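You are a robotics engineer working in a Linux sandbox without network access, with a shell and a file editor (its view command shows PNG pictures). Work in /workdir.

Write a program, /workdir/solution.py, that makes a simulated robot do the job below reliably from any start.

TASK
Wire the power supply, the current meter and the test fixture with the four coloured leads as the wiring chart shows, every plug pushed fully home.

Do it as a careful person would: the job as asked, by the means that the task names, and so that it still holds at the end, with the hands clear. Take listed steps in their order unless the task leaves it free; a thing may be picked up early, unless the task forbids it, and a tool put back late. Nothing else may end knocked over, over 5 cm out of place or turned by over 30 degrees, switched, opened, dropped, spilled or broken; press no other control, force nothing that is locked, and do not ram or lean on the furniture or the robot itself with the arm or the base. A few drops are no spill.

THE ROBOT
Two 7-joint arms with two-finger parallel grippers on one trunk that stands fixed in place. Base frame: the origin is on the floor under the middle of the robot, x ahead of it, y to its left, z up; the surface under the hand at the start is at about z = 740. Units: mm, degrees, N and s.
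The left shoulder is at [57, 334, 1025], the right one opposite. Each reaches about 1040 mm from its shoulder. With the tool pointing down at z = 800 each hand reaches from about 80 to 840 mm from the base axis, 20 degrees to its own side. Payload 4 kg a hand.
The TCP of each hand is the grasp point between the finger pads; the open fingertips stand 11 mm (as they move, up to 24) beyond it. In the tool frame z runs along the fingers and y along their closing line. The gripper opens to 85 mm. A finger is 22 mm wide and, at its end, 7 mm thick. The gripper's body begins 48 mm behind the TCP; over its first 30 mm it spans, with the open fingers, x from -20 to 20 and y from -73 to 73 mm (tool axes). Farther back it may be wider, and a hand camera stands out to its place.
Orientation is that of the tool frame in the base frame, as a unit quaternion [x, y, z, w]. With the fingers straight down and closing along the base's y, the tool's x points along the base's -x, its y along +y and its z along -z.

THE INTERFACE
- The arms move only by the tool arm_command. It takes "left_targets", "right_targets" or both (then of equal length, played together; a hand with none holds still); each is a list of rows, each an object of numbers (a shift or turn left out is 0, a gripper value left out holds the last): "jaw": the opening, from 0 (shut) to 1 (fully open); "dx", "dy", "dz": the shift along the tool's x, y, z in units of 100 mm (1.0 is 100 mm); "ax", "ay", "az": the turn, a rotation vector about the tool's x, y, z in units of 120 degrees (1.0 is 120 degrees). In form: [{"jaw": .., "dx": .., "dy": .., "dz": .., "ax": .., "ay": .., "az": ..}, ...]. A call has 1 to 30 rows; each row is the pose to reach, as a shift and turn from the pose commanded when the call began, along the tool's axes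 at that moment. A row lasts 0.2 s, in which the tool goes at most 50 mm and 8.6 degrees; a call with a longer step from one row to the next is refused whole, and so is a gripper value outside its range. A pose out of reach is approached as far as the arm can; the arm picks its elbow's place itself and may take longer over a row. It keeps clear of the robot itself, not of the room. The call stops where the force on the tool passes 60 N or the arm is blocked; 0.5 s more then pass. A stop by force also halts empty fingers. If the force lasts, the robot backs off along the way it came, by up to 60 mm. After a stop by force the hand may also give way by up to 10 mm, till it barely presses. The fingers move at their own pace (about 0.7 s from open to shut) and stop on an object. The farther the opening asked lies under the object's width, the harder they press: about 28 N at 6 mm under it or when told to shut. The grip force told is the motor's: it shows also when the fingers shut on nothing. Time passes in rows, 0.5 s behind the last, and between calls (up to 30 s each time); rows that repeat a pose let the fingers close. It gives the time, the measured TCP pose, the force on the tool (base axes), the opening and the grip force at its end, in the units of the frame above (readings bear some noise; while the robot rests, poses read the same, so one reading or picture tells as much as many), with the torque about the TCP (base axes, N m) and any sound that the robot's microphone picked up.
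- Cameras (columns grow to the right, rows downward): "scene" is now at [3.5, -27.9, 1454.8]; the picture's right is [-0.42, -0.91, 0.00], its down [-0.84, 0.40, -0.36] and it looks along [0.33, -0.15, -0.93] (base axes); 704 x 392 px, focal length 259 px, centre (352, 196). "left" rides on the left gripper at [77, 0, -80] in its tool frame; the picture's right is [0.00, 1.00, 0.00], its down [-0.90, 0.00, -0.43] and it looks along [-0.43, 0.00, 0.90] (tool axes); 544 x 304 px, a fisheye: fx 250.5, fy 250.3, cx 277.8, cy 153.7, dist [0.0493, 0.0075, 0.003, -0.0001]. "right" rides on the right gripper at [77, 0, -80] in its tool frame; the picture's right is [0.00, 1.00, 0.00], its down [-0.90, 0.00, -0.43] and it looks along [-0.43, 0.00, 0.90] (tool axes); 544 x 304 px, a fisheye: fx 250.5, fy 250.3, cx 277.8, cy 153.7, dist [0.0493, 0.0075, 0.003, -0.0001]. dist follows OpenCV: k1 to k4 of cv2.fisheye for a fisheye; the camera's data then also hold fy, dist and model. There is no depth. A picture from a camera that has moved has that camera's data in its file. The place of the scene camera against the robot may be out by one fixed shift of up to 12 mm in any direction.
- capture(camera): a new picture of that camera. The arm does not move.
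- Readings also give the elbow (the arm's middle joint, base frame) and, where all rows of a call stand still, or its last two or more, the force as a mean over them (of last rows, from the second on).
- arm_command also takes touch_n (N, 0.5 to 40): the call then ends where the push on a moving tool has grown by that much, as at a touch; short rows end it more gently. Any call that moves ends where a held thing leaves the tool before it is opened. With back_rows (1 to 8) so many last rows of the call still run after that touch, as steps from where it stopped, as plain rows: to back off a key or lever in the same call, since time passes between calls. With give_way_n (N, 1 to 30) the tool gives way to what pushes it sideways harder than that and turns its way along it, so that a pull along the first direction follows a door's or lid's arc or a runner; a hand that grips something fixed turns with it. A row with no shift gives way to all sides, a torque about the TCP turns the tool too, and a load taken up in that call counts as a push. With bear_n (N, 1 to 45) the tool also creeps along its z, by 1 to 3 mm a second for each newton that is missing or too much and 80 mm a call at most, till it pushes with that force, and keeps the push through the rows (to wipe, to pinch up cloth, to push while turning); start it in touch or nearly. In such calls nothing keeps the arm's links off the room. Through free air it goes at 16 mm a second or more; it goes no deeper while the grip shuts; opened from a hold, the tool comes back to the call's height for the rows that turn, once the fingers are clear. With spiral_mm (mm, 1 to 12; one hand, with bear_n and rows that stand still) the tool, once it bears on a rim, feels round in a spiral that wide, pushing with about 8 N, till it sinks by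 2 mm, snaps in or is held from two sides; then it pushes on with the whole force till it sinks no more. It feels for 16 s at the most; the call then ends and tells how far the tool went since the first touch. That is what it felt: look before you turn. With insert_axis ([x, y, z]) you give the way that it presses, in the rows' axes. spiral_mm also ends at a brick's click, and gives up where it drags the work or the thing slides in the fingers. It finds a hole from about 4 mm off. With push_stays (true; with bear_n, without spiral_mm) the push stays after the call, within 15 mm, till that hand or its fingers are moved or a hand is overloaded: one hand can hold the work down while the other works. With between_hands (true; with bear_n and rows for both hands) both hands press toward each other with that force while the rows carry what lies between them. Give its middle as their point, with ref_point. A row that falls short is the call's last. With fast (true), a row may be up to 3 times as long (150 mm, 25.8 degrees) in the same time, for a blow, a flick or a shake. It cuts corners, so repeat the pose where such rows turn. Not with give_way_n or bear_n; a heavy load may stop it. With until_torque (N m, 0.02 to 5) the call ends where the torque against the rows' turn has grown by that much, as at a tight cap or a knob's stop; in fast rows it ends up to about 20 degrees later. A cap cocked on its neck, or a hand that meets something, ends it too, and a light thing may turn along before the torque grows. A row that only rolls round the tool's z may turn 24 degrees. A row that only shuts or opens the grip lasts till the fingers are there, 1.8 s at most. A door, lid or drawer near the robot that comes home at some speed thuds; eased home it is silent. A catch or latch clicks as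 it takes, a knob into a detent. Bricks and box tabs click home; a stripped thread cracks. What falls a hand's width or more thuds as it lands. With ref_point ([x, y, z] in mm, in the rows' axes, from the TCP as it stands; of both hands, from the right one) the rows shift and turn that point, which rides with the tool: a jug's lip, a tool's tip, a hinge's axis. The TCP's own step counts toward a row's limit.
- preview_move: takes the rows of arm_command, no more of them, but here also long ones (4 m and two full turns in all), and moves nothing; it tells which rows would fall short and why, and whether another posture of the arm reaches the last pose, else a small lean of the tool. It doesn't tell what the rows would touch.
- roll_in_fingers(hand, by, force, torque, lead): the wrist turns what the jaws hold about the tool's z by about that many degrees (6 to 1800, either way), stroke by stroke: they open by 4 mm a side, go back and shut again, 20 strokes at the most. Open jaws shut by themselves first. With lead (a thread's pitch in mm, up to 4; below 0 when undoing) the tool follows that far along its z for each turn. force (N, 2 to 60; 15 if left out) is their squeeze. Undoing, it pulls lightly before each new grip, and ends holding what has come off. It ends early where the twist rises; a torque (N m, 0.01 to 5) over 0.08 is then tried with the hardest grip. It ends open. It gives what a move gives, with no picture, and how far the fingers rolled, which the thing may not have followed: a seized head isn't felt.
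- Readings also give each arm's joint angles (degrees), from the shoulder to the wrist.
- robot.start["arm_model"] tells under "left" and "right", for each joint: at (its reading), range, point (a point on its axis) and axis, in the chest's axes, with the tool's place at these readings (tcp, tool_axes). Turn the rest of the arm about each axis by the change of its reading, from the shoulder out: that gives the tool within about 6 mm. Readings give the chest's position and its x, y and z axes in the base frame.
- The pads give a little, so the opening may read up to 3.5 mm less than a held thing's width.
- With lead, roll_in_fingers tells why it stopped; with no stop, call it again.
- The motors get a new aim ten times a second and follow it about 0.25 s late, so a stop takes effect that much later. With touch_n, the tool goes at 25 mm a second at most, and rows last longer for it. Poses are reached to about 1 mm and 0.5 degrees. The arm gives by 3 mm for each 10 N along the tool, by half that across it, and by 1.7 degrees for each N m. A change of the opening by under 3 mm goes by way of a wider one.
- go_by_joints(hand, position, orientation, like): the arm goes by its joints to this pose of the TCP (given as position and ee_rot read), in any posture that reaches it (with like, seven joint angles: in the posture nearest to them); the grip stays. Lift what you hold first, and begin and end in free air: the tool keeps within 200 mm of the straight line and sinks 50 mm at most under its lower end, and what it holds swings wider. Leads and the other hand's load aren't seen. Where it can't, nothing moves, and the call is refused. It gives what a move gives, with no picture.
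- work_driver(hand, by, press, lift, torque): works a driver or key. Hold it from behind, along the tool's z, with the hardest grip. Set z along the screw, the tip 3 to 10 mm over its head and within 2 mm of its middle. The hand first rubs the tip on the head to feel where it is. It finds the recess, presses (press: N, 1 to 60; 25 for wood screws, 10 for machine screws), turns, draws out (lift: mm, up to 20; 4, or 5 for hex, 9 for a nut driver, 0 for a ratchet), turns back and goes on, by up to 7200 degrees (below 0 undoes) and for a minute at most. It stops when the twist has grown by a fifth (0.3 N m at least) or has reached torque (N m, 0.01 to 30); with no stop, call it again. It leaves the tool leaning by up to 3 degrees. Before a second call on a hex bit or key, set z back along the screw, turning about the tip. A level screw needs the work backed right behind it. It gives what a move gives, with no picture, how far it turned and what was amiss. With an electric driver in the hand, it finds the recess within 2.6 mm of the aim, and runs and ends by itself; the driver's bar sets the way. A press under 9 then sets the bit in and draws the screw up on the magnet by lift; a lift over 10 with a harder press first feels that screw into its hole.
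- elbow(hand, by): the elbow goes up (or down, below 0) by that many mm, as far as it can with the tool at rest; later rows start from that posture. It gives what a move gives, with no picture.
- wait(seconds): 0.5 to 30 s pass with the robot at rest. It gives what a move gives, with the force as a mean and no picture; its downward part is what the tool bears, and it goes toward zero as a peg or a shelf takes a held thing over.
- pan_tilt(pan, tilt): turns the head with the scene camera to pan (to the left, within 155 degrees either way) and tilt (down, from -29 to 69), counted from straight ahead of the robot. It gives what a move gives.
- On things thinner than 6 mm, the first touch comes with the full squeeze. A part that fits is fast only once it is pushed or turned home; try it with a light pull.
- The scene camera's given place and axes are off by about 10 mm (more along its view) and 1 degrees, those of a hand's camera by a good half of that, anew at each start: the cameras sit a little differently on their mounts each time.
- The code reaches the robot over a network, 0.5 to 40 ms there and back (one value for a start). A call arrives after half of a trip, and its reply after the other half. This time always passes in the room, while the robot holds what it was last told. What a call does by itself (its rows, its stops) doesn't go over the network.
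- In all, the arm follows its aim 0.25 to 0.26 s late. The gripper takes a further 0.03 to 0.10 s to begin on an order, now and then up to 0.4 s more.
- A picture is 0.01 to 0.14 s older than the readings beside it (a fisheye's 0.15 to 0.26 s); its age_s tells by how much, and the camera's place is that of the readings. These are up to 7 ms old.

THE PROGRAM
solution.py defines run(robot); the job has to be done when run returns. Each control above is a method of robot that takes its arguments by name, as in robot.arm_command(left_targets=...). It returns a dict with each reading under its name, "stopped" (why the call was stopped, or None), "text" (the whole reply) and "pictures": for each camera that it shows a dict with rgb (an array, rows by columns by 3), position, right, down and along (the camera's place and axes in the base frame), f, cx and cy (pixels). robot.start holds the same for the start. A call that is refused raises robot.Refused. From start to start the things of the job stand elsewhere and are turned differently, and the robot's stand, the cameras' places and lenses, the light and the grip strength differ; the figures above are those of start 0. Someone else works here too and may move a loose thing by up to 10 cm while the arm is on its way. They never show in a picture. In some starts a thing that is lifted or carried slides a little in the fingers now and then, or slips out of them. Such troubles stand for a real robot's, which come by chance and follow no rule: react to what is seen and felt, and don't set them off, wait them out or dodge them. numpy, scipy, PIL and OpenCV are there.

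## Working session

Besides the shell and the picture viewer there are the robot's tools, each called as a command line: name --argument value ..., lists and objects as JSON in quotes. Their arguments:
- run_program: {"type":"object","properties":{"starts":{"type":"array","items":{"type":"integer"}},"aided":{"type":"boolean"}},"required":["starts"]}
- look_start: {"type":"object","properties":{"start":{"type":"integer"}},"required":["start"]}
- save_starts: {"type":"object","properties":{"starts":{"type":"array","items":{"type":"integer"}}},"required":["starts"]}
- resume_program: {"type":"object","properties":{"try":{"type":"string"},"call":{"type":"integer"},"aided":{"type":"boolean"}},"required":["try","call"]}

Start 0 reads:
time: 0.0
left_position: [463.9, 283.1, 1012.0]
left_ee_rot: [0.0, 1.0, 0.0, 0.0]
left_wrist_force: [-1.5, -0.6, 0.0]
left_wrist_torque: [-0.02, 0.04, -0.01]
left_opening: 85.3
left_grasp_force: 0.1
left_joint angles: [-40.5, 35.8, -78.3, 93.3, 35.5, 80.5, 138.1]
left_elbow: [234.7, 495.9, 1370.4]
right_position: [444.1, -118.2, 1035.8]
right_ee_rot: [0.0, 1.0, 0.0, 0.0]
right_wrist_force: [-0.5, -0.5, 0.5]
right_wrist_torque: [0.0, -0.03, 0.0]
right_opening: 85.1
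right_grasp_force: 0.1
right_joint angles: [3.8, 22.7, -36.7, 84.9, 13.7, 77.0, 138.6]
right_elbow: [218.3, -326.6, 1415.9]
chest position: [-0.2, 0.1, 1024.8]
chest axes: [[1.0, 0.0, 0.0], [0.0, 1.0, 0.0], [0.0, 0.0, 1.0]]
head pan, tilt: [-25.1, 68.8]
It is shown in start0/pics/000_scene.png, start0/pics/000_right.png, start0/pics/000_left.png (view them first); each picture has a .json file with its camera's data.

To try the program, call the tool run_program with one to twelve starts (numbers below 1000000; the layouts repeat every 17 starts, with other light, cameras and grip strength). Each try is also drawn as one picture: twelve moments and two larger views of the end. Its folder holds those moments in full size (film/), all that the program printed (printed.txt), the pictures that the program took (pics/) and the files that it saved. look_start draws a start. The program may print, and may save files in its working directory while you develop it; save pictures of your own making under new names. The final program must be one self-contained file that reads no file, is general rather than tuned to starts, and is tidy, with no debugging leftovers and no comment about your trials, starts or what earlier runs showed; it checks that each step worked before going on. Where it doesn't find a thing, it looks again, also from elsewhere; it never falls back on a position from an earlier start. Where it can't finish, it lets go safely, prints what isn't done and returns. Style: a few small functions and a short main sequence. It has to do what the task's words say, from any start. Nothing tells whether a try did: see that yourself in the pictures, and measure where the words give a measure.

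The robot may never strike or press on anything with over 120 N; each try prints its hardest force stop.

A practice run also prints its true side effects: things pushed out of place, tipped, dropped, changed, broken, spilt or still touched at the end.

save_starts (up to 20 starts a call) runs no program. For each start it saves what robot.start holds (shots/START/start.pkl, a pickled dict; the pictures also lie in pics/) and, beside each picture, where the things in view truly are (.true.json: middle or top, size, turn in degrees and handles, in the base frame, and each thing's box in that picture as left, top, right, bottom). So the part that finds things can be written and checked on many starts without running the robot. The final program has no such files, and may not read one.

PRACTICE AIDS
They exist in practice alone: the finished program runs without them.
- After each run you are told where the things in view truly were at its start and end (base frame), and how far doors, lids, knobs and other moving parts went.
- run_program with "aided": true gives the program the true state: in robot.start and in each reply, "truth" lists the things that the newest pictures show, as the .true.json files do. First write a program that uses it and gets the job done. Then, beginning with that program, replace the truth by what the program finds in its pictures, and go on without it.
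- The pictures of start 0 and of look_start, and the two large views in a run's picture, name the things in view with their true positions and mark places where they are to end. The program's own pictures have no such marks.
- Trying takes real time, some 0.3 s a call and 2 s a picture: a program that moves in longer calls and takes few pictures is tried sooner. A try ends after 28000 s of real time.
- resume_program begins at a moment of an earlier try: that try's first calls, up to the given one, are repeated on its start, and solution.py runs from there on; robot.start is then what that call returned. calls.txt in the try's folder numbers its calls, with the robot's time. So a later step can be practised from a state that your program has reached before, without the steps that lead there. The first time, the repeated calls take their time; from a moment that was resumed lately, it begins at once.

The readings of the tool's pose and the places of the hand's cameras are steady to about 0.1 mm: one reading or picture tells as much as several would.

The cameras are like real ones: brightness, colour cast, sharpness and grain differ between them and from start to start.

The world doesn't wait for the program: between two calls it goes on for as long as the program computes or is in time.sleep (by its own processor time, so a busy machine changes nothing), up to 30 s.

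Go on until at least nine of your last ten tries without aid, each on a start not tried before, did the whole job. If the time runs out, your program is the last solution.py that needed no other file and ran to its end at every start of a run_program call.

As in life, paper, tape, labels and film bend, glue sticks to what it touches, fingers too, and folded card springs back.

```bash
cd /workdir; ls -laR . | head -50; nproc; free -g; python3 -c "import cv2, numpy, scipy; print(cv2.__version__, numpy.__version__, scipy.__version__)"; python3 --version; pip list 2>/dev/null
```

```text
.:
total 16
drwxr-xr-x  4 agent agent 4096 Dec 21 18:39 .
drwxr-xr-x 22 root  root  4096 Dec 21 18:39 ..
drwxr-xr-x  2 agent agent 4096 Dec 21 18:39 pics
drwxr-xr-x  3 agent agent 4096 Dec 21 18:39 start0

./pics:
total 8
drwxr-xr-x 2 agent agent 4096 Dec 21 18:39 .
drwxr-xr-x 4 agent agent 4096 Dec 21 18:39 ..

./start0:
total 12
drwxr-xr-x 3 agent agent 4096 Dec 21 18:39 .
drwxr-xr-x 4 agent agent 4096 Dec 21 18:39 ..
drwxr-xr-x 2 agent agent 4096 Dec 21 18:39 pics

./start0/pics:
total 916
drwxr-xr-x 2 agent agent   4096 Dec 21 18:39 .
drwxr-xr-x 3 agent agent   4096 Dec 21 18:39 ..
-rw-r--r-- 1 agent agent    268 Jan  1  1970 000_left.json
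-rw-r--r-- 1 agent agent 256230 Jan  1  1970 000_left.png
-rw-r--r-- 1 agent agent    268 Jan  1  1970 000_right.json
-rw-r--r-- 1 agent agent 260542 Jan  1  1970 000_right.png
-rw-r--r-- 1 agent agent    191 Jan  1  1970 000_scene.json
-rw-r--r-- 1 agent agent 397233 Jan  1  1970 000_scene.png
2
               total        used        free      shared  buff/cache   available
Mem:               3           0           3           0           0           3
Swap:              0           0           0
4.12.0 2.3.5 1.16.1
Python 3.13.15
```

View /workdir/start0/pics/000_scene.png

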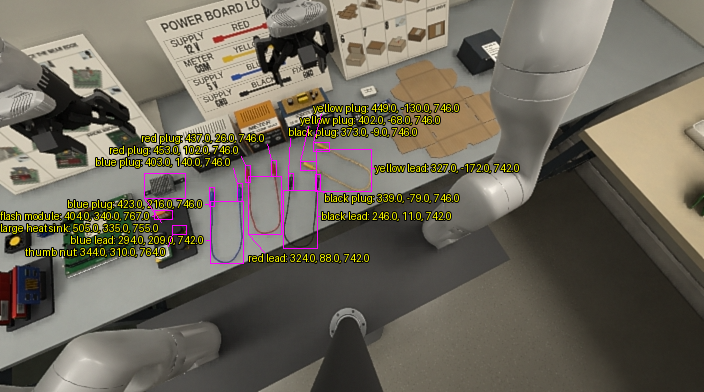

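View /workdir/start0/pics/000_right.png

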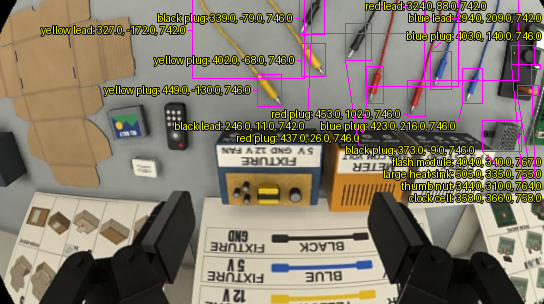

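View /workdir/start0/pics/000_left.png

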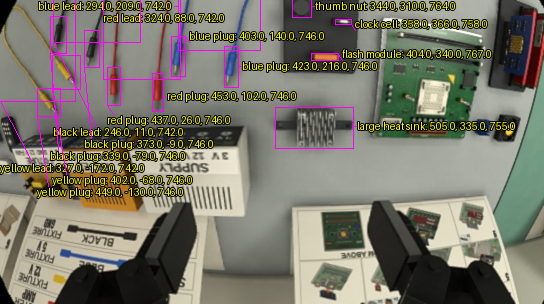

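save_starts --starts '[0,1,2,3,4,5,6,7,8,9,10,11,12,13,14,15,16]'

```text
shots/0: start.pkl, pics/000_scene.true.json, pics/000_right.true.json, pics/000_left.true.json
shots/1: start.pkl, pics/000_scene.true.json, pics/000_right.true.json, pics/000_left.true.json
shots/2: start.pkl, pics/000_scene.true.json, pics/000_right.true.json, pics/000_left.true.json
shots/3: start.pkl, pics/000_scene.true.json, pics/000_right.true.json, pics/000_left.true.json
shots/4: start.pkl, pics/000_scene.true.json, pics/000_right.true.json, pics/000_left.true.json
shots/5: start.pkl, pics/000_scene.true.json, pics/000_right.true.json, pics/000_left.true.json
shots/6: start.pkl, pics/000_scene.true.json, pics/000_right.true.json, pics/000_left.true.json
shots/7: start.pkl, pics/000_scene.true.json, pics/000_right.true.json, pics/000_left.true.json
shots/8: start.pkl, pics/000_scene.true.json, pics/000_right.true.json, pics/000_left.true.json
shots/9: start.pkl, pics/000_scene.true.json, pics/000_right.true.json, pics/000_left.true.json
shots/10: start.pkl, pics/000_scene.true.json, pics/000_right.true.json, pics/000_left.true.json
shots/11: start.pkl, pics/000_scene.true.json, pics/000_right.true.json, pics/000_left.true.json
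shots/12: start.pkl, pics/000_scene.true.json, pics/000_right.true.json, pics/000_left.true.json
shots/13: start.pkl, pics/000_scene.true.json, pics/000_right.true.json, pics/000_left.true.json
shots/14: start.pkl, pics/000_scene.true.json, pics/000_right.true.json, pics/000_left.true.json
shots/15: start.pkl, pics/000_scene.true.json, pics/000_right.true.json, pics/000_left.true.json
shots/16: start.pkl, pics/000_scene.true.json, pics/000_right.true.json, pics/000_left.true.json
```

```bash
cd /workdir; cat start0/pics/*.json; ls -R shots | head -40
```

```text
{"position": [387.2, 283.9, 1092.1], "right": [-0.0012, 1.0, 0.0008], "down": [0.9029, 0.0007, 0.4298], "along": [0.4298, 0.0013, -0.9029], "f": 250.5, "cx": 277.8, "cy": 153.7, "fy": 250.3, "dist": [0.0493, 0.0075, 0.003, -0.0001], "model": "fisheye", "age_s": 0.205}{"position": [366.7, -118.0, 1113.9], "right": [-0.001, 1.0, 0.0009], "down": [0.9028, 0.0005, 0.4301], "along": [0.4301, 0.0012, -0.9028], "f": 250.5, "cx": 277.8, "cy": 153.7, "fy": 250.3, "dist": [0.0493, 0.0075, 0.003, -0.0001], "model": "fisheye", "age_s": 0.181}{"position": [3.5, -27.9, 1454.8], "right": [-0.4249, -0.9052, 0.0], "down": [-0.8437, 0.396, -0.3624], "along": [0.328, -0.154, -0.932], "f": 259.2, "cx": 352.0, "cy": 196.0, "age_s": 0.042}shots:
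0
1
10
11
12
13
14
15
16
2
3
4
5
6
7
8
9

shots/0:
pics
start.pkl

shots/0/pics:
000_left.json
000_left.png
000_left.true.json
000_right.json
000_right.png
000_right.true.json
000_scene.json
000_scene.png
000_scene.true.json

shots/1:
pics
start.pkl

shots/1/pics:
000_left.json
```

```bash
cd /workdir; cat shots/0/pics/000_scene.true.json; echo; python3 -c "
import pickle
d=pickle.load(open('shots/0/start.pkl','rb'))
for k,v in d.items():
    if k=='pictures':
        for c,p in v.items():
            print(c,{a:(b.shape if hasattr(b,'shape') else b) for a,b in p.items()})
    else: print(k,':',v)
"
```

```text
{"time_s": 0.0, "things": [{"name": "blue lead", "centre": [294.0, 209.0, 742.0], "corners": [[220.0, 207.0, 742.0], [373.0, 148.0, 746.0], [392.0, 224.0, 746.0], [238.0, 251.0, 742.0]], "top_z": 746.0, "box": [210, 201, 243, 263]}, {"name": "blue plug", "centre": [423.0, 216.0, 746.0], "size": [12.0, 12.0, 47.0], "yaw": -104.0, "tilt": 90, "foot_top_z": [740.0, 752.0], "box": [209, 187, 214, 206]}, {"name": "blue plug", "centre": [403.0, 140.0, 746.0], "size": [12.0, 12.0, 47.0], "yaw": -104.0, "tilt": 90, "foot_top_z": [740.0, 752.0], "box": [237, 183, 242, 201]}, {"name": "red lead", "centre": [324.0, 88.0, 742.0], "corners": [[254.0, 74.0, 742.0], [406.0, 32.0, 746.0], [422.0, 108.0, 746.0], [266.0, 128.0, 742.0]], "top_z": 746.0, "box": [248, 176, 281, 234]}, {"name": "red plug", "centre": [453.0, 102.0, 746.0], "size": [12.0, 12.0, 47.0], "yaw": -101.0, "tilt": 90, "foot_top_z": [740.0, 752.0], "box": [245, 165, 250, 182]}, {"name": "red plug", "centre": [437.0, 26.0, 746.0], "size": [12.0, 12.0, 47.0], "yaw": -101.0, "tilt": 90, "foot_top_z": [740.0, 752.0], "box": [271, 160, 276, 176]}, {"name": "black lead", "centre": [246.0, 11.0, 742.0], "corners": [[173.0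, 15.0, 741.0], [311.0, -65.0, 746.0], [345.0, 5.0, 746.0], [205.0, 62.0, 742.0]], "top_z": 746.0, "box": [283, 190, 317, 248]}, {"name": "black plug", "centre": [373.0, -9.0, 746.0], "size": [12.0, 12.0, 47.0], "yaw": -116.0, "tilt": 90, "foot_top_z": [740.0, 752.0], "box": [288, 173, 293, 190]}, {"name": "black plug", "centre": [339.0, -79.0, 746.0], "size": [12.0, 12.0, 47.0], "yaw": -116.0, "tilt": 90, "foot_top_z": [740.0, 752.0], "box": [315, 174, 320, 191]}, {"name": "yellow lead", "centre": [327.0, -172.0, 742.0], "corners": [[257.0, -189.0, 742.0], [300.0, -233.0, 742.0], [423.0, -149.0, 746.0], [377.0, -86.0, 746.0]], "top_z": 746.0, "box": [316, 149, 371, 191]}, {"name": "yellow plug", "centre": [402.0, -68.0, 746.0], "size": [12.0, 12.0, 47.0], "yaw": -53.0, "tilt": 90, "foot_top_z": [740.0, 752.0], "box": [300, 161, 316, 170]}, {"name": "yellow plug", "centre": [449.0, -130.0, 746.0], "size": [12.0, 12.0, 47.0], "yaw": -53.0, "tilt": 90, "foot_top_z": [740.0, 752.0], "box": [313, 142, 329, 151]}, {"name": "flash module", "centre": [404.0, 340.0, 767.0], "size": [28.0, 7.0, 38.0], "yaw": -90.0, "tilt": 0, "foot_top_z": [748.0, 786.0], "box": [154, 210, 172, 219]}, {"name": "large heat sink", "centre": [505.0, 335.0, 755.0], "size": [116.0, 52.0, 31.0], "yaw": -90.0, "tilt": 0, "foot_top_z": [740.0, 771.0], "box": [144, 173, 185, 198]}, {"name": "thumb nut", "centre": [344.0, 310.0, 764.0], "size": [22.0, 22.0, 33.0], "yaw": -90.0, "tilt": 0, "foot_top_z": [748.0, 781.0], "box": [172, 225, 186, 234]}, {"name": "clock cell", "centre": [358.0, 366.0, 758.0], "size": [20.0, 3.0, 20.0], "yaw": -90.0, "tilt": 0, "foot_top_z": [748.0, 768.0]}]}
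stopped : None
text : time: 0.0
left_position: [463.9, 283.1, 1012.0]
left_ee_rot: [0.0, 1.0, 0.0, 0.0]
left_wrist_force: [-1.5, -0.6, 0.0]
left_wrist_torque: [-0.02, 0.04, -0.01]
left_opening: 85.3
left_grasp_force: 0.1
left_joint angles: [-40.5, 35.8, -78.3, 93.3, 35.5, 80.5, 138.1]
left_elbow: [234.7, 495.9, 1370.4]
right_position: [444.1, -118.2, 1035.8]
right_ee_rot: [0.0, 1.0, 0.0, 0.0]
right_wrist_force: [-0.5, -0.5, 0.5]
right_wrist_torque: [0.0, -0.03, 0.0]
right_opening: 85.1
right_grasp_force: 0.1
right_joint angles: [3.8, 22.7, -36.7, 84.9, 13.7, 77.0, 138.6]
right_elbow: [218.3, -326.6, 1415.9]
chest position: [-0.2, 0.1, 1024.8]
chest axes: [[1.0, 0.0, 0.0], [0.0, 1.0, 0.0], [0.0, 0.0, 1.0]]
head pan, tilt: [-25.1, 68.8]
time : 0.0
left_position : [463.9, 283.1, 1012.0]
left_ee_rot : [0.0, 1.0, 0.0, 0.0]
left_wrist_force : [-1.5, -0.6, 0.0]
left_wrist_torque : [-0.02, 0.04, -0.01]
left_opening : 85.3
left_grasp_force : 0.1
left_joint angles : [-40.5, 35.8, -78.3, 93.3, 35.5, 80.5, 138.1]
left_elbow : [234.7, 495.9, 1370.4]
right_position : [444.1, -118.2, 1035.8]
right_ee_rot : [0.0, 1.0, 0.0, 0.0]
right_wrist_force : [-0.5, -0.5, 0.5]
right_wrist_torque : [0.0, -0.03, 0.0]
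right_opening : 85.1
right_grasp_force : 0.1
right_joint angles : [3.8, 22.7, -36.7, 84.9, 13.7, 77.0, 138.6]
right_elbow : [218.3, -326.6, 1415.9]
chest position : [-0.2, 0.1, 1024.8]
chest axes : [[1.0, 0.0, 0.0], [0.0, 1.0, 0.0], [0.0, 0.0, 1.0]]
head pan, tilt : [-25.1, 68.8]
scene {'position': (3,), 'right': (3,), 'down': (3,), 'along': (3,), 'f': 259.2, 'cx': 352.0, 'cy': 196.0, 'age_s': 0.042, 'rgb': (392, 704, 3)}
right {'position': (3,), 'right': (3,), 'down': (3,), 'along': (3,), 'f': 250.5, 'cx': 277.8, 'cy': 153.7, 'fy': 250.3, 'dist': (4,), 'model': 'fisheye', 'age_s': 0.181, 'rgb': (304, 544, 3)}
left {'position': (3,), 'right': (3,), 'down': (3,), 'along': (3,), 'f': 250.5, 'cx': 277.8, 'cy': 153.7, 'fy': 250.3, 'dist': (4,), 'model': 'fisheye', 'age_s': 0.205, 'rgb': (304, 544, 3)}
arm_model : {'left': {'at': [-40.54, 35.75, -78.29, 93.33, 35.46, 80.47, 138.14], 'range': [[-175.0, 175.0], [-126.0, 126.0], [-175.0, 175.0], [2.0, 145.0], [-175.0, 175.0], [-117.0, 117.0], [-175.0, 175.0]], 'point': [[60.0, 330.0, -128.4], [56.5, 334.1, 0.0], [145.8, 418.8, 170.7], [236.2, 494.5, 345.1], [386.3, 353.0, 314.3], [464.0, 283.2, 296.7], [463.8, 283.1, 129.3]], 'axis': [[0.0, 0.0, -1.0], [-0.65, 0.7599, 0.0], [0.444, 0.3798, 0.8115], [0.472, 0.6707, -0.5721], [0.7345, -0.6581, -0.1655], [0.6673, 0.7448, 0.0001], [0.0, 0.0001, -1.0]], 'slides': [False, False, False, False, False, False, False], 'tcp': [463.8, 283.1, -12.8], 'tool_axes': [[-1.0, 0.0, 0.0], [0.0, 1.0, 0.0001], [0.0, 0.0001, -1.0]]}, 'right': {'at': [3.77, 22.66, -36.71, 84.85, 13.68, 76.99, 138.57], 'range': [[-175.0, 175.0], [-126.0, 126.0], [-175.0, 175.0], [2.0, 145.0], [-175.0, 175.0], [-117.0, 117.0], [-175.0, 175.0]], 'point': [[60.0, -330.0, -128.4], [60.4, -335.4, 0.0], [141.7, -336.4, 194.1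], [218.7, -326.2, 389.7], [367.1, -186.9, 344.3], [444.4, -118.5, 320.5], [444.3, -118.4, 153.0]], 'axis': [[0.0, 0.0, 1.0], [-0.0658, 0.9978, 0.0], [-0.3845, -0.0254, -0.9228], [-0.6032, 0.7637, 0.2303], [-0.7305, -0.6448, 0.2249], [-0.6618, 0.7497, -0.0001], [-0.0002, 0.0, 1.0]], 'slides': [False, False, False, False, False, False, False], 'tcp': [444.3, -118.3, 11.0], 'tool_axes': [[-1.0, 0.0, -0.0002], [0.0, 1.0, 0.0], [0.0002, 0.0, -1.0]]}}
```

```bash
cd /workdir; mkdir -p tmp; python3 -c "
import cv2, numpy as np
ims=[cv2.imread(f'shots/{i}/pics/000_scene.png') for i in range(17)]
for k in range(3):
    s=ims[k*6:k*6+6]
    while len(s)<6: s.append(np.zeros_like(ims[0]))
    cv2.imwrite(f'tmp/sc{k}.png', np.vstack([np.hstack(s[i:i+2]) for i in (0,2,4)]))
"
```

```text
(no output)
```

View /workdir/tmp/sc0.png

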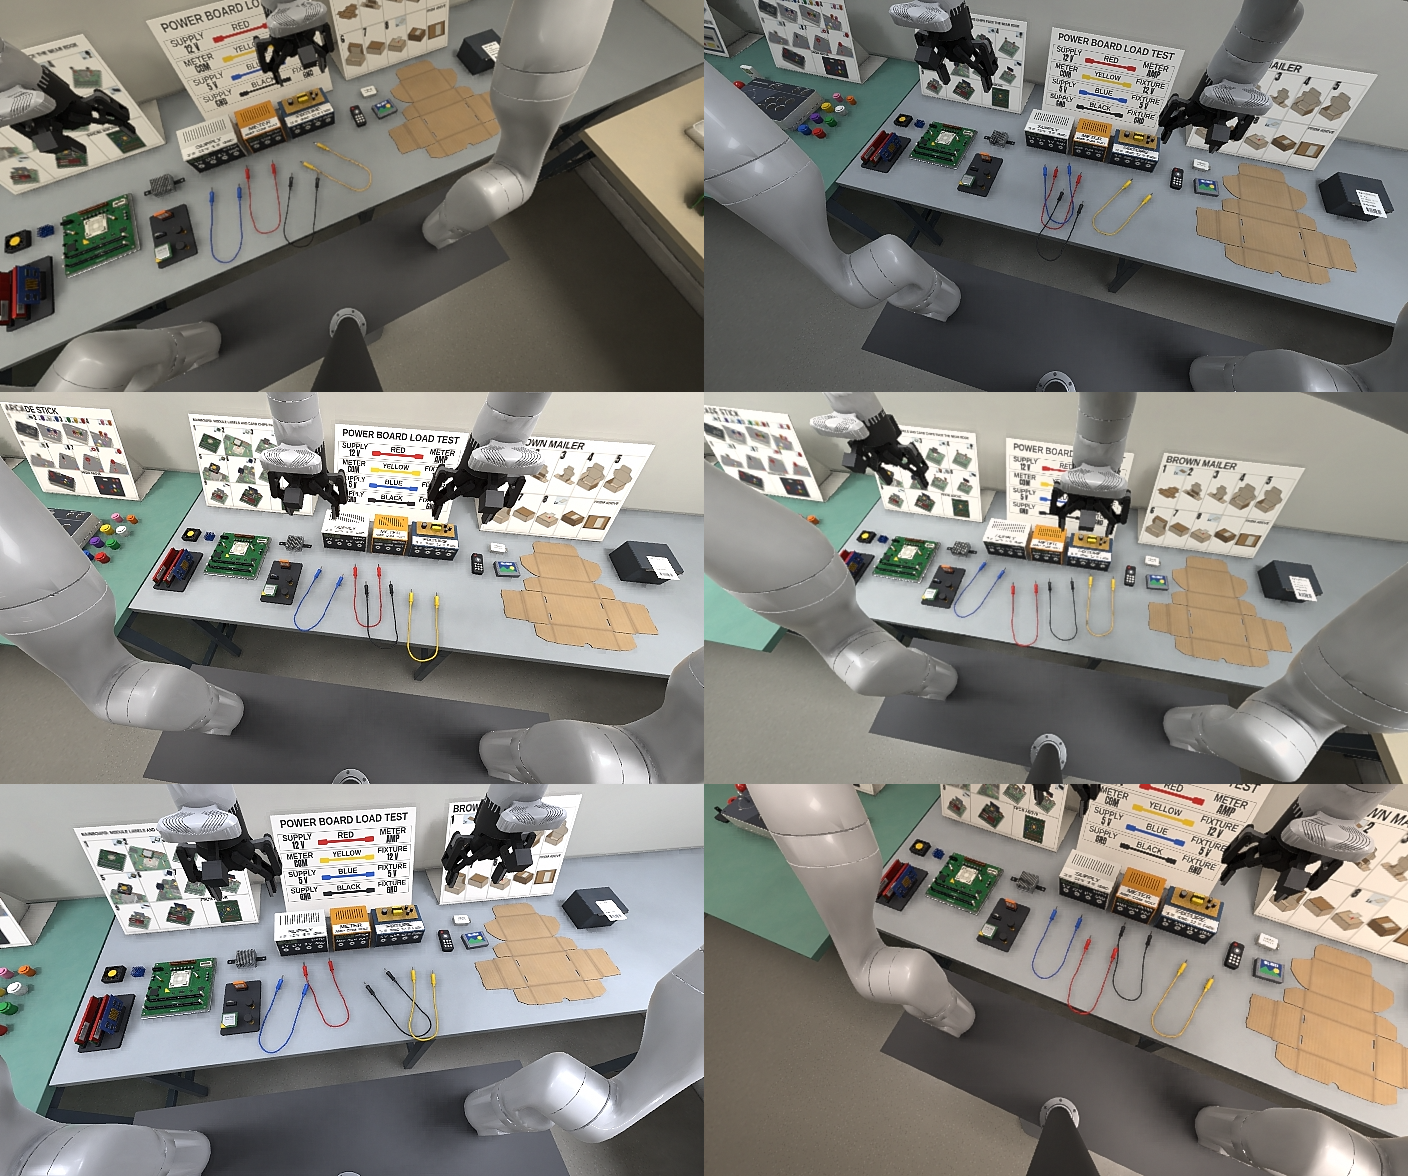

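```bash
cd /workdir; python3 -c "
import cv2, numpy as np, pickle, json
import sys
tiles=[]
for i in range(17):
    d=pickle.load(open(f'shots/{i}/start.pkl','rb'))
    p=d['pictures']['scene']
    # top-down warp at z=745
    X,Y=np.meshgrid(np.arange(700,100,-1.5),np.arange(400,-350,-1.5),indexing='ij')
    P=np.stack([X,Y,np.full_like(X,745)],-1)-p['position']
    z=P@p['along']; u=P@p['right']/z*p['f']+p['cx']; v=P@p['down']/z*p['f']+p['cy']
    im=cv2.remap(p['rgb'][...,::-1].copy(),u.astype('f'),v.astype('f'),cv2.INTER_CUBIC)
    cv2.putText(im,str(i),(5,25),0,0.8,(0,0,255),2)
    tiles.append(im)
tiles.append(np.zeros_like(im))
cv2.imwrite('tmp/top0.png',np.vstack([np.hstack(tiles[i:i+3]) for i in (0,3,6)]))
cv2.imwrite('tmp/top1.png',np.vstack([np.hstack(tiles[i:i+3]) for i in (9,12,15)]))
for i in range(17):
    t={}
    for c in ('scene','left','right'):
        for th in json.load(open(f'shots/{i}/pics/000_{c}.true.json'))['things']:
            t[(th['name'],tuple(th['centre']))]=th
    print(i,[(k[0].replace(' plug',''),k[1],v['yaw']) for k,v in t.items() if 'plug' in k[0]], set(k[0] for k in t if 'plug' not in k[0] and 'lead' not in k[0]))
"
```

```text
0 [('blue', (423.0, 216.0, 746.0), -104.0), ('blue', (403.0, 140.0, 746.0), -104.0), ('red', (453.0, 102.0, 746.0), -101.0), ('red', (437.0, 26.0, 746.0), -101.0), ('black', (373.0, -9.0, 746.0), -116.0), ('black', (339.0, -79.0, 746.0), -116.0), ('yellow', (402.0, -68.0, 746.0), -53.0), ('yellow', (449.0, -130.0, 746.0), -53.0)] {'clock cell', 'thumb nut', 'large heat sink', 'flash module'}
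1 [('blue', (522.0, 191.0, 746.0), -74.0), ('blue', (550.0, 114.0, 746.0), -75.0), ('red', (526.0, 154.0, 746.0), -86.0), ('red', (520.0, 73.0, 746.0), -94.0), ('black', (443.0, 114.0, 746.0), -96.0), ('black', (415.0, 45.0, 746.0), -96.0), ('yellow', (542.0, -85.0, 746.0), -120.0), ('yellow', (504.0, -153.0, 746.0), -120.0)] {'processor', 'flash module', 'thumb nut'}
2 [('blue', (503.0, 180.0, 746.0), -105.0), ('blue', (482.0, 105.0, 746.0), -105.0), ('red', (526.0, 63.0, 746.0), -83.0), ('red', (536.0, -14.0, 746.0), -83.0), ('black', (462.0, 20.0, 746.0), -81.0), ('black', (475.0, -57.0, 746.0), -81.0), ('yellow', (452.0, -121.0, 746.0), -92.0), ('yellow', (449.0, -199.0, 746.0), -92.0)] {'processor', 'flash module', 'thumb nut'}
3 [('blue', (458.0, 334.0, 746.0), -106.0), ('blue', (436.0, 259.0, 746.0), -106.0), ('red', (382.0, 206.0, 746.0), -76.0), ('red', (401.0, 130.0, 746.0), -76.0), ('black', (419.0, 86.0, 746.0), -77.0), ('black', (436.0, 9.0, 746.0), -77.0), ('yellow', (463.0, -52.0, 746.0), -88.0), ('yellow', (466.0, -130.0, 746.0), -88.0)] {'clock cell', 'thumb nut', 'large heat sink', 'flash module'}
4 [('blue', (465.0, 134.0, 746.0), -110.0), ('blue', (438.0, 61.0, 746.0), -110.0), ('red', (501.0, 62.0, 746.0), -84.0), ('red', (509.0, -15.0, 746.0), -84.0), ('black', (413.0, -116.0, 746.0), -65.0), ('black', (451.0, -184.0, 746.0), -63.0), ('yellow', (445.0, -255.0, 746.0), -100.0), ('yellow', (425.0, -311.0, 746.0), -102.0)] {'flash module', 'remote', 'thumb nut'}
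5 [('blue', (440.0, 221.0, 746.0), -89.0), ('blue', (442.0, 143.0, 746.0), -89.0), ('red', (387.0, 95.0, 746.0), -89.0), ('red', (389.0, 17.0, 746.0), -88.0), ('black', (464.0, 19.0, 746.0), -89.0), ('black', (466.0, -59.0, 746.0), -89.0), ('yellow', (417.0, -167.0, 746.0), -103.0), ('yellow', (400.0, -243.0, 746.0), -103.0)] {'thumb nut', 'flash module', 'remote', 'large heat sink'}
6 [('blue', (494.0, 215.0, 746.0), -108.0), ('blue', (470.0, 141.0, 746.0), -108.0), ('red', (468.0, 95.0, 746.0), -83.0), ('red', (476.0, 18.0, 746.0), -84.0), ('black', (490.0, -13.0, 746.0), -90.0), ('black', (491.0, -91.0, 746.0), -90.0), ('yellow', (511.0, -158.0, 746.0), -86.0), ('yellow', (517.0, -236.0, 746.0), -86.0)] {'processor', 'flash module', 'thumb nut'}
7 [('blue', (492.0, 239.0, 746.0), -109.0), ('blue', (467.0, 165.0, 746.0), -109.0), ('red', (482.0, 117.0, 746.0), -104.0), ('red', (464.0, 42.0, 746.0), -104.0), ('black', (410.0, -7.0, 746.0), -65.0), ('black', (442.0, -78.0, 746.0), -65.0), ('yellow', (494.0, -151.0, 746.0), -116.0), ('yellow', (460.0, -222.0, 746.0), -116.0)] {'thumb nut', 'large heat sink', 'flash module'}
8 [('blue', (466.0, 172.0, 746.0), -89.0), ('blue', (466.0, 94.0, 746.0), -92.0), ('red', (465.0, 30.0, 746.0), -122.0), ('red', (423.0, -36.0, 746.0), -122.0), ('black', (508.0, -56.0, 746.0), -94.0), ('black', (503.0, -134.0, 746.0), -94.0), ('yellow', (524.0, -89.0, 746.0), -89.0), ('yellow', (501.0, -166.0, 746.0), -95.0)] {'flash module', 'remote', 'thumb nut'}
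9 [('blue', (380.0, 226.0, 746.0), -66.0), ('blue', (412.0, 155.0, 746.0), -70.0), ('red', (377.0, 175.0, 746.0), -83.0), ('red', (376.0, 102.0, 746.0), -75.0), ('black', (454.0, 45.0, 746.0), -105.0), ('black', (424.0, -27.0, 746.0), -111.0), ('yellow', (340.0, -52.0, 746.0), -58.0), ('yellow', (381.0, -118.0, 746.0), -58.0)] {'clock cell', 'thumb nut', 'flash module', 'large heat sink'}
10 [('blue', (519.0, 121.0, 746.0), -102.0), ('blue', (503.0, 45.0, 746.0), -102.0), ('red', (556.0, 84.0, 746.0), -100.0), ('red', (542.0, 7.0, 746.0), -100.0), ('black', (453.0, -50.0, 746.0), -73.0), ('black', (476.0, -124.0, 746.0), -73.0), ('yellow', (560.0, -213.0, 746.0), -89.0), ('yellow', (562.0, -291.0, 746.0), -89.0)] {'clock cell', 'flash module', 'thumb nut'}
11 [('blue', (415.0, 254.0, 746.0), -99.0), ('blue', (403.0, 177.0, 746.0), -99.0), ('red', (443.0, 108.0, 746.0), -78.0), ('red', (457.0, 31.0, 746.0), -79.0), ('black', (377.0, 59.0, 746.0), -111.0), ('black', (351.0, -12.0, 746.0), -110.0), ('yellow', (436.0, -132.0, 746.0), -72.0), ('yellow', (460.0, -206.0, 746.0), -72.0)] {'thumb nut', 'large heat sink', 'remote', 'flash module'}
12 [('blue', (459.0, 217.0, 746.0), -105.0), ('blue', (439.0, 141.0, 746.0), -105.0), ('red', (459.0, 101.0, 746.0), -91.0), ('red', (457.0, 23.0, 746.0), -91.0), ('black', (349.0, -12.0, 746.0), -70.0), ('black', (375.0, -86.0, 746.0), -70.0), ('yellow', (372.0, -151.0, 746.0), -86.0), ('yellow', (377.0, -229.0, 746.0), -86.0)] {'thumb nut', 'large heat sink', 'remote', 'flash module'}
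13 [('blue', (426.0, 260.0, 746.0), -53.0), ('blue', (452.0, 186.0, 746.0), -57.0), ('red', (458.0, 103.0, 746.0), -96.0), ('red', (429.0, 37.0, 746.0), -90.0), ('black', (400.0, -12.0, 746.0), -65.0), ('black', (433.0, -83.0, 746.0), -65.0), ('yellow', (363.0, -135.0, 746.0), -115.0), ('yellow', (330.0, -206.0, 746.0), -115.0)] {'thumb nut', 'large heat sink', 'remote', 'flash module'}
14 [('blue', (420.0, 214.0, 746.0), -93.0), ('blue', (417.0, 136.0, 746.0), -93.0), ('red', (430.0, 95.0, 746.0), -98.0), ('red', (419.0, 18.0, 746.0), -98.0), ('black', (440.0, -13.0, 746.0), -90.0), ('black', (441.0, -91.0, 746.0), -90.0), ('yellow', (443.0, -144.0, 746.0), -85.0), ('yellow', (450.0, -222.0, 746.0), -85.0)] {'dongle', 'remote', 'cartridge', 'flash module'}
15 [('blue', (409.0, 223.0, 746.0), -85.0), ('blue', (415.0, 145.0, 746.0), -85.0), ('red', (426.0, 96.0, 746.0), -83.0), ('red', (435.0, 18.0, 746.0), -83.0), ('black', (406.0, -17.0, 746.0), -93.0), ('black', (402.0, -95.0, 746.0), -93.0), ('yellow', (374.0, -138.0, 746.0), -94.0), ('yellow', (368.0, -216.0, 746.0), -94.0)] {'clock cell', 'thumb nut', 'large heat sink', 'flash module'}
16 [('blue', (486.0, 233.0, 746.0), -74.0), ('blue', (508.0, 158.0, 746.0), -74.0), ('red', (530.0, 101.0, 746.0), -70.0), ('red', (558.0, 28.0, 746.0), -70.0), ('black', (476.0, 43.0, 746.0), -87.0), ('black', (472.0, -32.0, 746.0), -88.0), ('yellow', (506.0, -164.0, 746.0), -107.0), ('yellow', (483.0, -239.0, 746.0), -107.0)] {'clock cell', 'flash module', 'thumb nut'}
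```

View /workdir/tmp/top0.png

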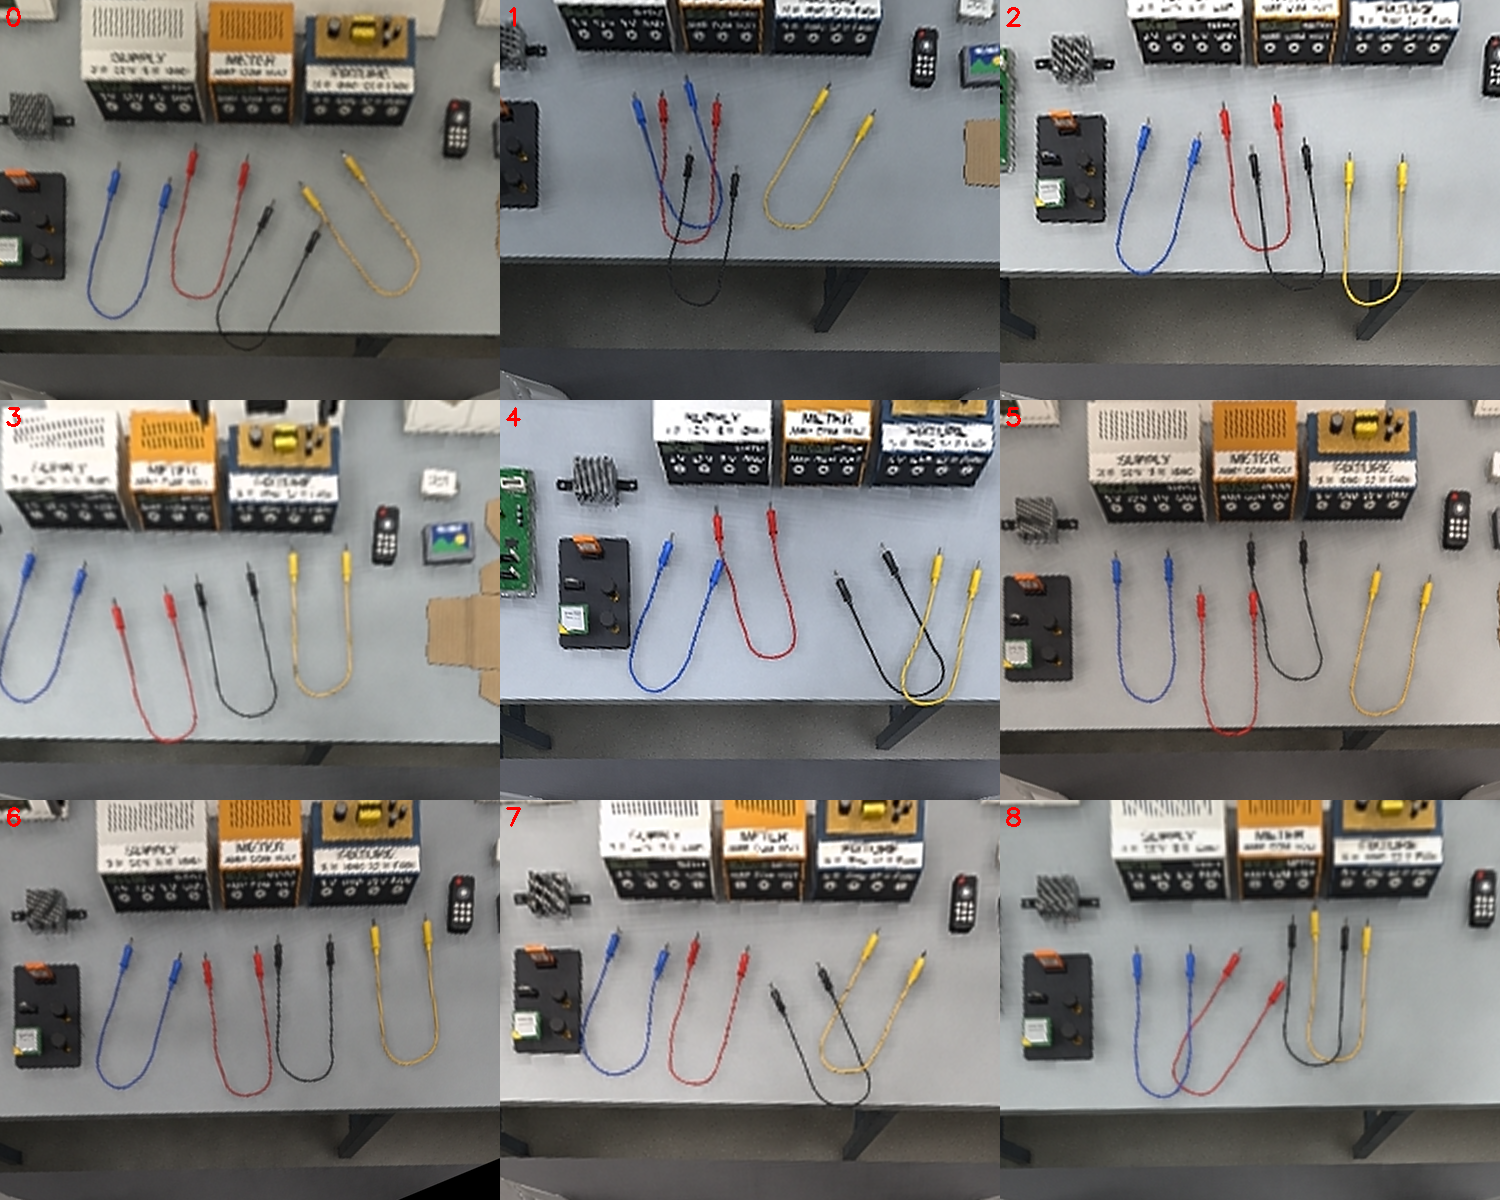

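View /workdir/tmp/top1.png

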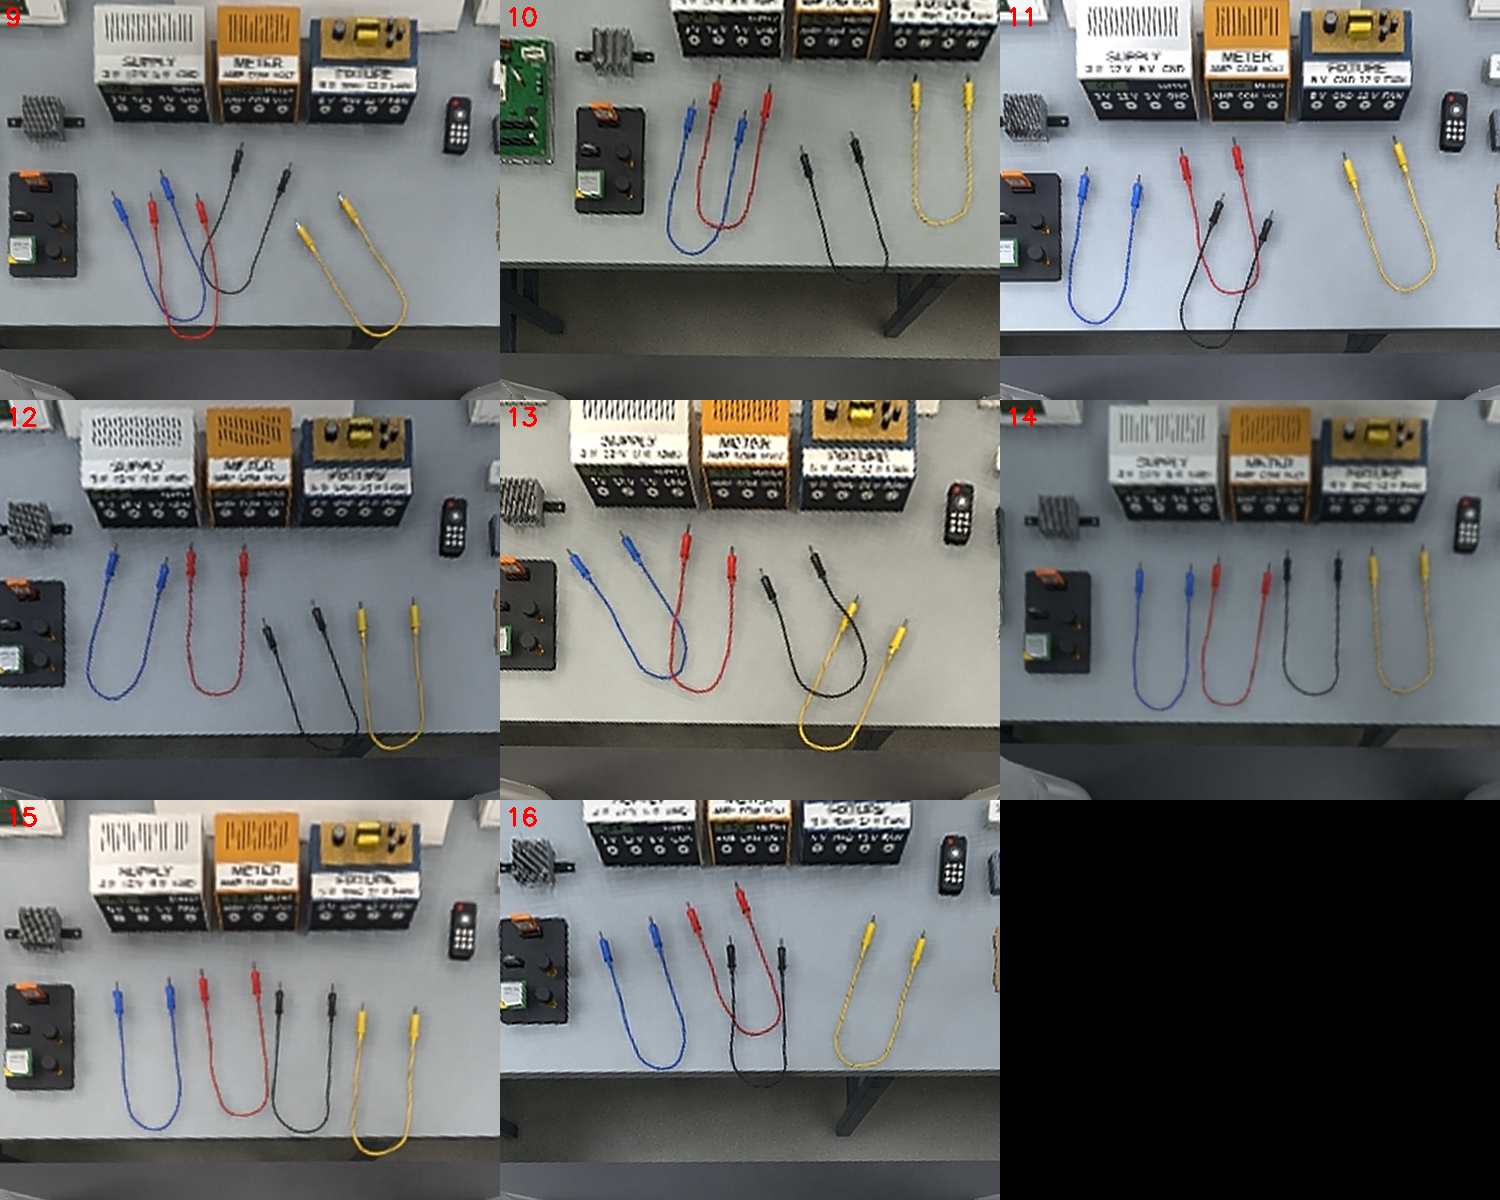

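```bash
cd /workdir; python3 -c "
import cv2, numpy as np, pickle, json
tiles=[]
for i in range(17):
    d=pickle.load(open(f'shots/{i}/start.pkl','rb'))
    print(i, d['left_position'], d['right_position'], d['head pan, tilt'], d['left_ee_rot'], d['right_ee_rot'], d['chest position'], [ (round(p['f'],1),p['cx'],p['cy']) for p in d['pictures'].values()])
    p=d['pictures']['scene']
    X,Y=np.meshgrid(np.arange(1500,560,-3.),np.arange(450,-450,-3.),indexing='ij')
    P=np.stack([X,Y,np.full_like(X,745)],-1)-p['position']
    z=P@p['along']; u=P@p['right']/z*p['f']+p['cx']; v=P@p['down']/z*p['f']+p['cy']
    im=cv2.remap(p['rgb'][...,::-1].copy(),u.astype('f'),v.astype('f'),cv2.INTER_CUBIC)
    cv2.putText(im,str(i),(5,25),0,0.8,(0,0,255),2)
    tiles.append(im)
tiles+=[np.zeros_like(im)]*3
cv2.imwrite('tmp/charts.png',np.vstack([np.hstack(tiles[i:i+5]) for i in (0,5,10,15)]))
"
```

```text
0 [463.9, 283.1, 1012.0] [444.1, -118.2, 1035.8] [-25.1, 68.8] [0.0, 1.0, 0.0, 0.0] [0.0, 1.0, 0.0, 0.0] [-0.2, 0.1, 1024.8] [(259.2, 352.0, 196.0), (250.5, 277.8, 153.7), (250.5, 277.8, 153.7)]
1 [435.1, 325.7, 1113.6] [437.4, -142.2, 1068.0] [14.5, 58.8] [-0.001, 1.0, 0.0, 0.001] [0.0, 1.0, 0.001, 0.001] [-0.0, -0.0, 1024.7] [(268.0, 352.0, 196.0), (250.5, 277.8, 153.7), (250.5, 277.8, 153.7)]
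2 [436.5, 144.4, 1071.6] [434.8, -149.5, 1098.3] [7.2, 59.3] [0.0, 1.0, 0.0, 0.0] [0.0, 1.0, 0.0, 0.0] [-0.1, -0.1, 1024.8] [(261.8, 352.0, 196.0), (250.5, 277.8, 153.7), (250.5, 277.8, 153.7)]
3 [450.8, 435.9, 1077.2] [376.3, -2.9, 1083.9] [9.3, 61.7] [0.0, 1.0, 0.0, 0.0] [0.0, 1.0, 0.0, 0.0] [-0.1, 0.0, 1024.8] [(234.1, 352.0, 196.0), (250.5, 277.8, 153.7), (250.5, 277.8, 153.7)]
4 [443.5, 122.0, 1101.4] [447.0, -309.4, 1081.1] [-7.5, 59.0] [0.0, 1.0, 0.0, 0.0] [0.0, 1.0, 0.0, 0.001] [-0.0, -0.0, 1024.9] [(277.9, 352.0, 196.0), (250.5, 277.8, 153.7), (250.5, 277.8, 153.7)]
5 [494.5, 225.2, 1047.8] [431.9, -157.8, 1052.6] [23.4, 68.8] [0.0, 1.0, 0.0, 0.0] [0.0, 1.0, 0.0, 0.0] [-0.1, 0.1, 1024.8] [(286.4, 352.0, 196.0), (250.5, 277.8, 153.7), (250.5, 277.8, 153.7)]
6 [398.2, 229.7, 1097.9] [437.4, -141.4, 1075.2] [22.4, 57.5] [-0.001, 1.0, 0.0, 0.0] [0.0, 1.0, 0.0, 0.0] [-0.0, 0.0, 1024.8] [(294.0, 352.0, 196.0), (250.5, 277.8, 153.7), (250.5, 277.8, 153.7)]
7 [479.8, 255.3, 1053.4] [436.5, -144.2, 1112.2] [3.7, 67.7] [0.0, 1.0, 0.0, 0.0] [0.0, 1.0, 0.0, 0.0] [-0.0, 0.2, 1024.8] [(237.9, 352.0, 196.0), (250.5, 277.8, 153.7), (250.5, 277.8, 153.7)]
8 [440.3, 132.0, 1047.2] [492.0, -230.6, 1064.8] [2.2, 58.4] [-0.001, 1.0, 0.0, 0.001] [0.0, 1.0, 0.0, 0.0] [-0.1, 0.0, 1024.7] [(271.7, 352.0, 196.0), (250.5, 277.8, 153.7), (250.5, 277.8, 153.7)]
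9 [495.2, 224.0, 1028.2] [447.9, -104.6, 1071.2] [-3.5, 63.3] [0.0, 1.0, 0.0, 0.001] [0.0, 1.0, 0.0, 0.0] [0.2, -0.1, 1024.9] [(292.5, 352.0, 196.0), (250.5, 277.8, 153.7), (250.5, 277.8, 153.7)]
10 [516.0, 169.8, 1035.0] [438.5, -321.1, 1099.9] [-13.0, 58.4] [0.0, 1.0, -0.001, 0.0] [0.0, 1.0, 0.0, 0.0] [0.1, 0.0, 1024.9] [(254.1, 352.0, 196.0), (250.5, 277.8, 153.7), (250.5, 277.8, 153.7)]
11 [485.7, 243.6, 1035.6] [521.3, -153.2, 1035.8] [0.2, 67.3] [0.0, 1.0, -0.002, 0.0] [0.0, 1.0, 0.0, 0.001] [-0.1, -0.1, 1024.8] [(311.2, 352.0, 196.0), (250.5, 277.8, 153.7), (250.5, 277.8, 153.7)]
12 [463.6, 283.6, 1064.3] [525.5, -137.5, 1021.4] [13.9, 64.6] [0.0, 1.0, 0.0, 0.0] [-0.001, 1.0, 0.001, 0.0] [-0.2, -0.0, 1024.8] [(242.6, 352.0, 196.0), (250.5, 277.8, 153.7), (250.5, 277.8, 153.7)]
13 [450.2, 304.6, 1088.7] [440.8, -130.2, 1052.8] [-21.7, 64.1] [0.0, 1.0, 0.0, 0.0] [0.0, 1.0, 0.0, 0.0] [0.1, -0.1, 1024.8] [(255.4, 352.0, 196.0), (250.5, 277.8, 153.7), (250.5, 277.8, 153.7)]
14 [465.0, 281.3, 1101.6] [501.6, -209.0, 1020.4] [-10.2, 62.9] [0.0, 1.0, 0.0, 0.0] [0.0, 1.0, 0.0, 0.0] [0.0, 0.1, 1024.8] [(268.8, 352.0, 196.0), (250.5, 277.8, 153.7), (250.5, 277.8, 153.7)]
15 [466.3, 279.6, 1058.8] [426.0, -173.3, 1079.6] [-5.4, 62.6] [-0.001, 1.0, 0.0, 0.001] [0.0, 1.0, 0.001, 0.001] [-0.0, -0.0, 1024.8] [(265.6, 352.0, 196.0), (250.5, 277.8, 153.7), (250.5, 277.8, 153.7)]
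16 [478.9, 257.1, 1065.2] [443.4, -121.8, 1087.9] [7.9, 57.2] [0.0, 1.0, 0.0, 0.0] [0.0, 1.0, 0.0, 0.0] [0.0, -0.0, 1024.7] [(289.2, 352.0, 196.0), (250.5, 277.8, 153.7), (250.5, 277.8, 153.7)]
```

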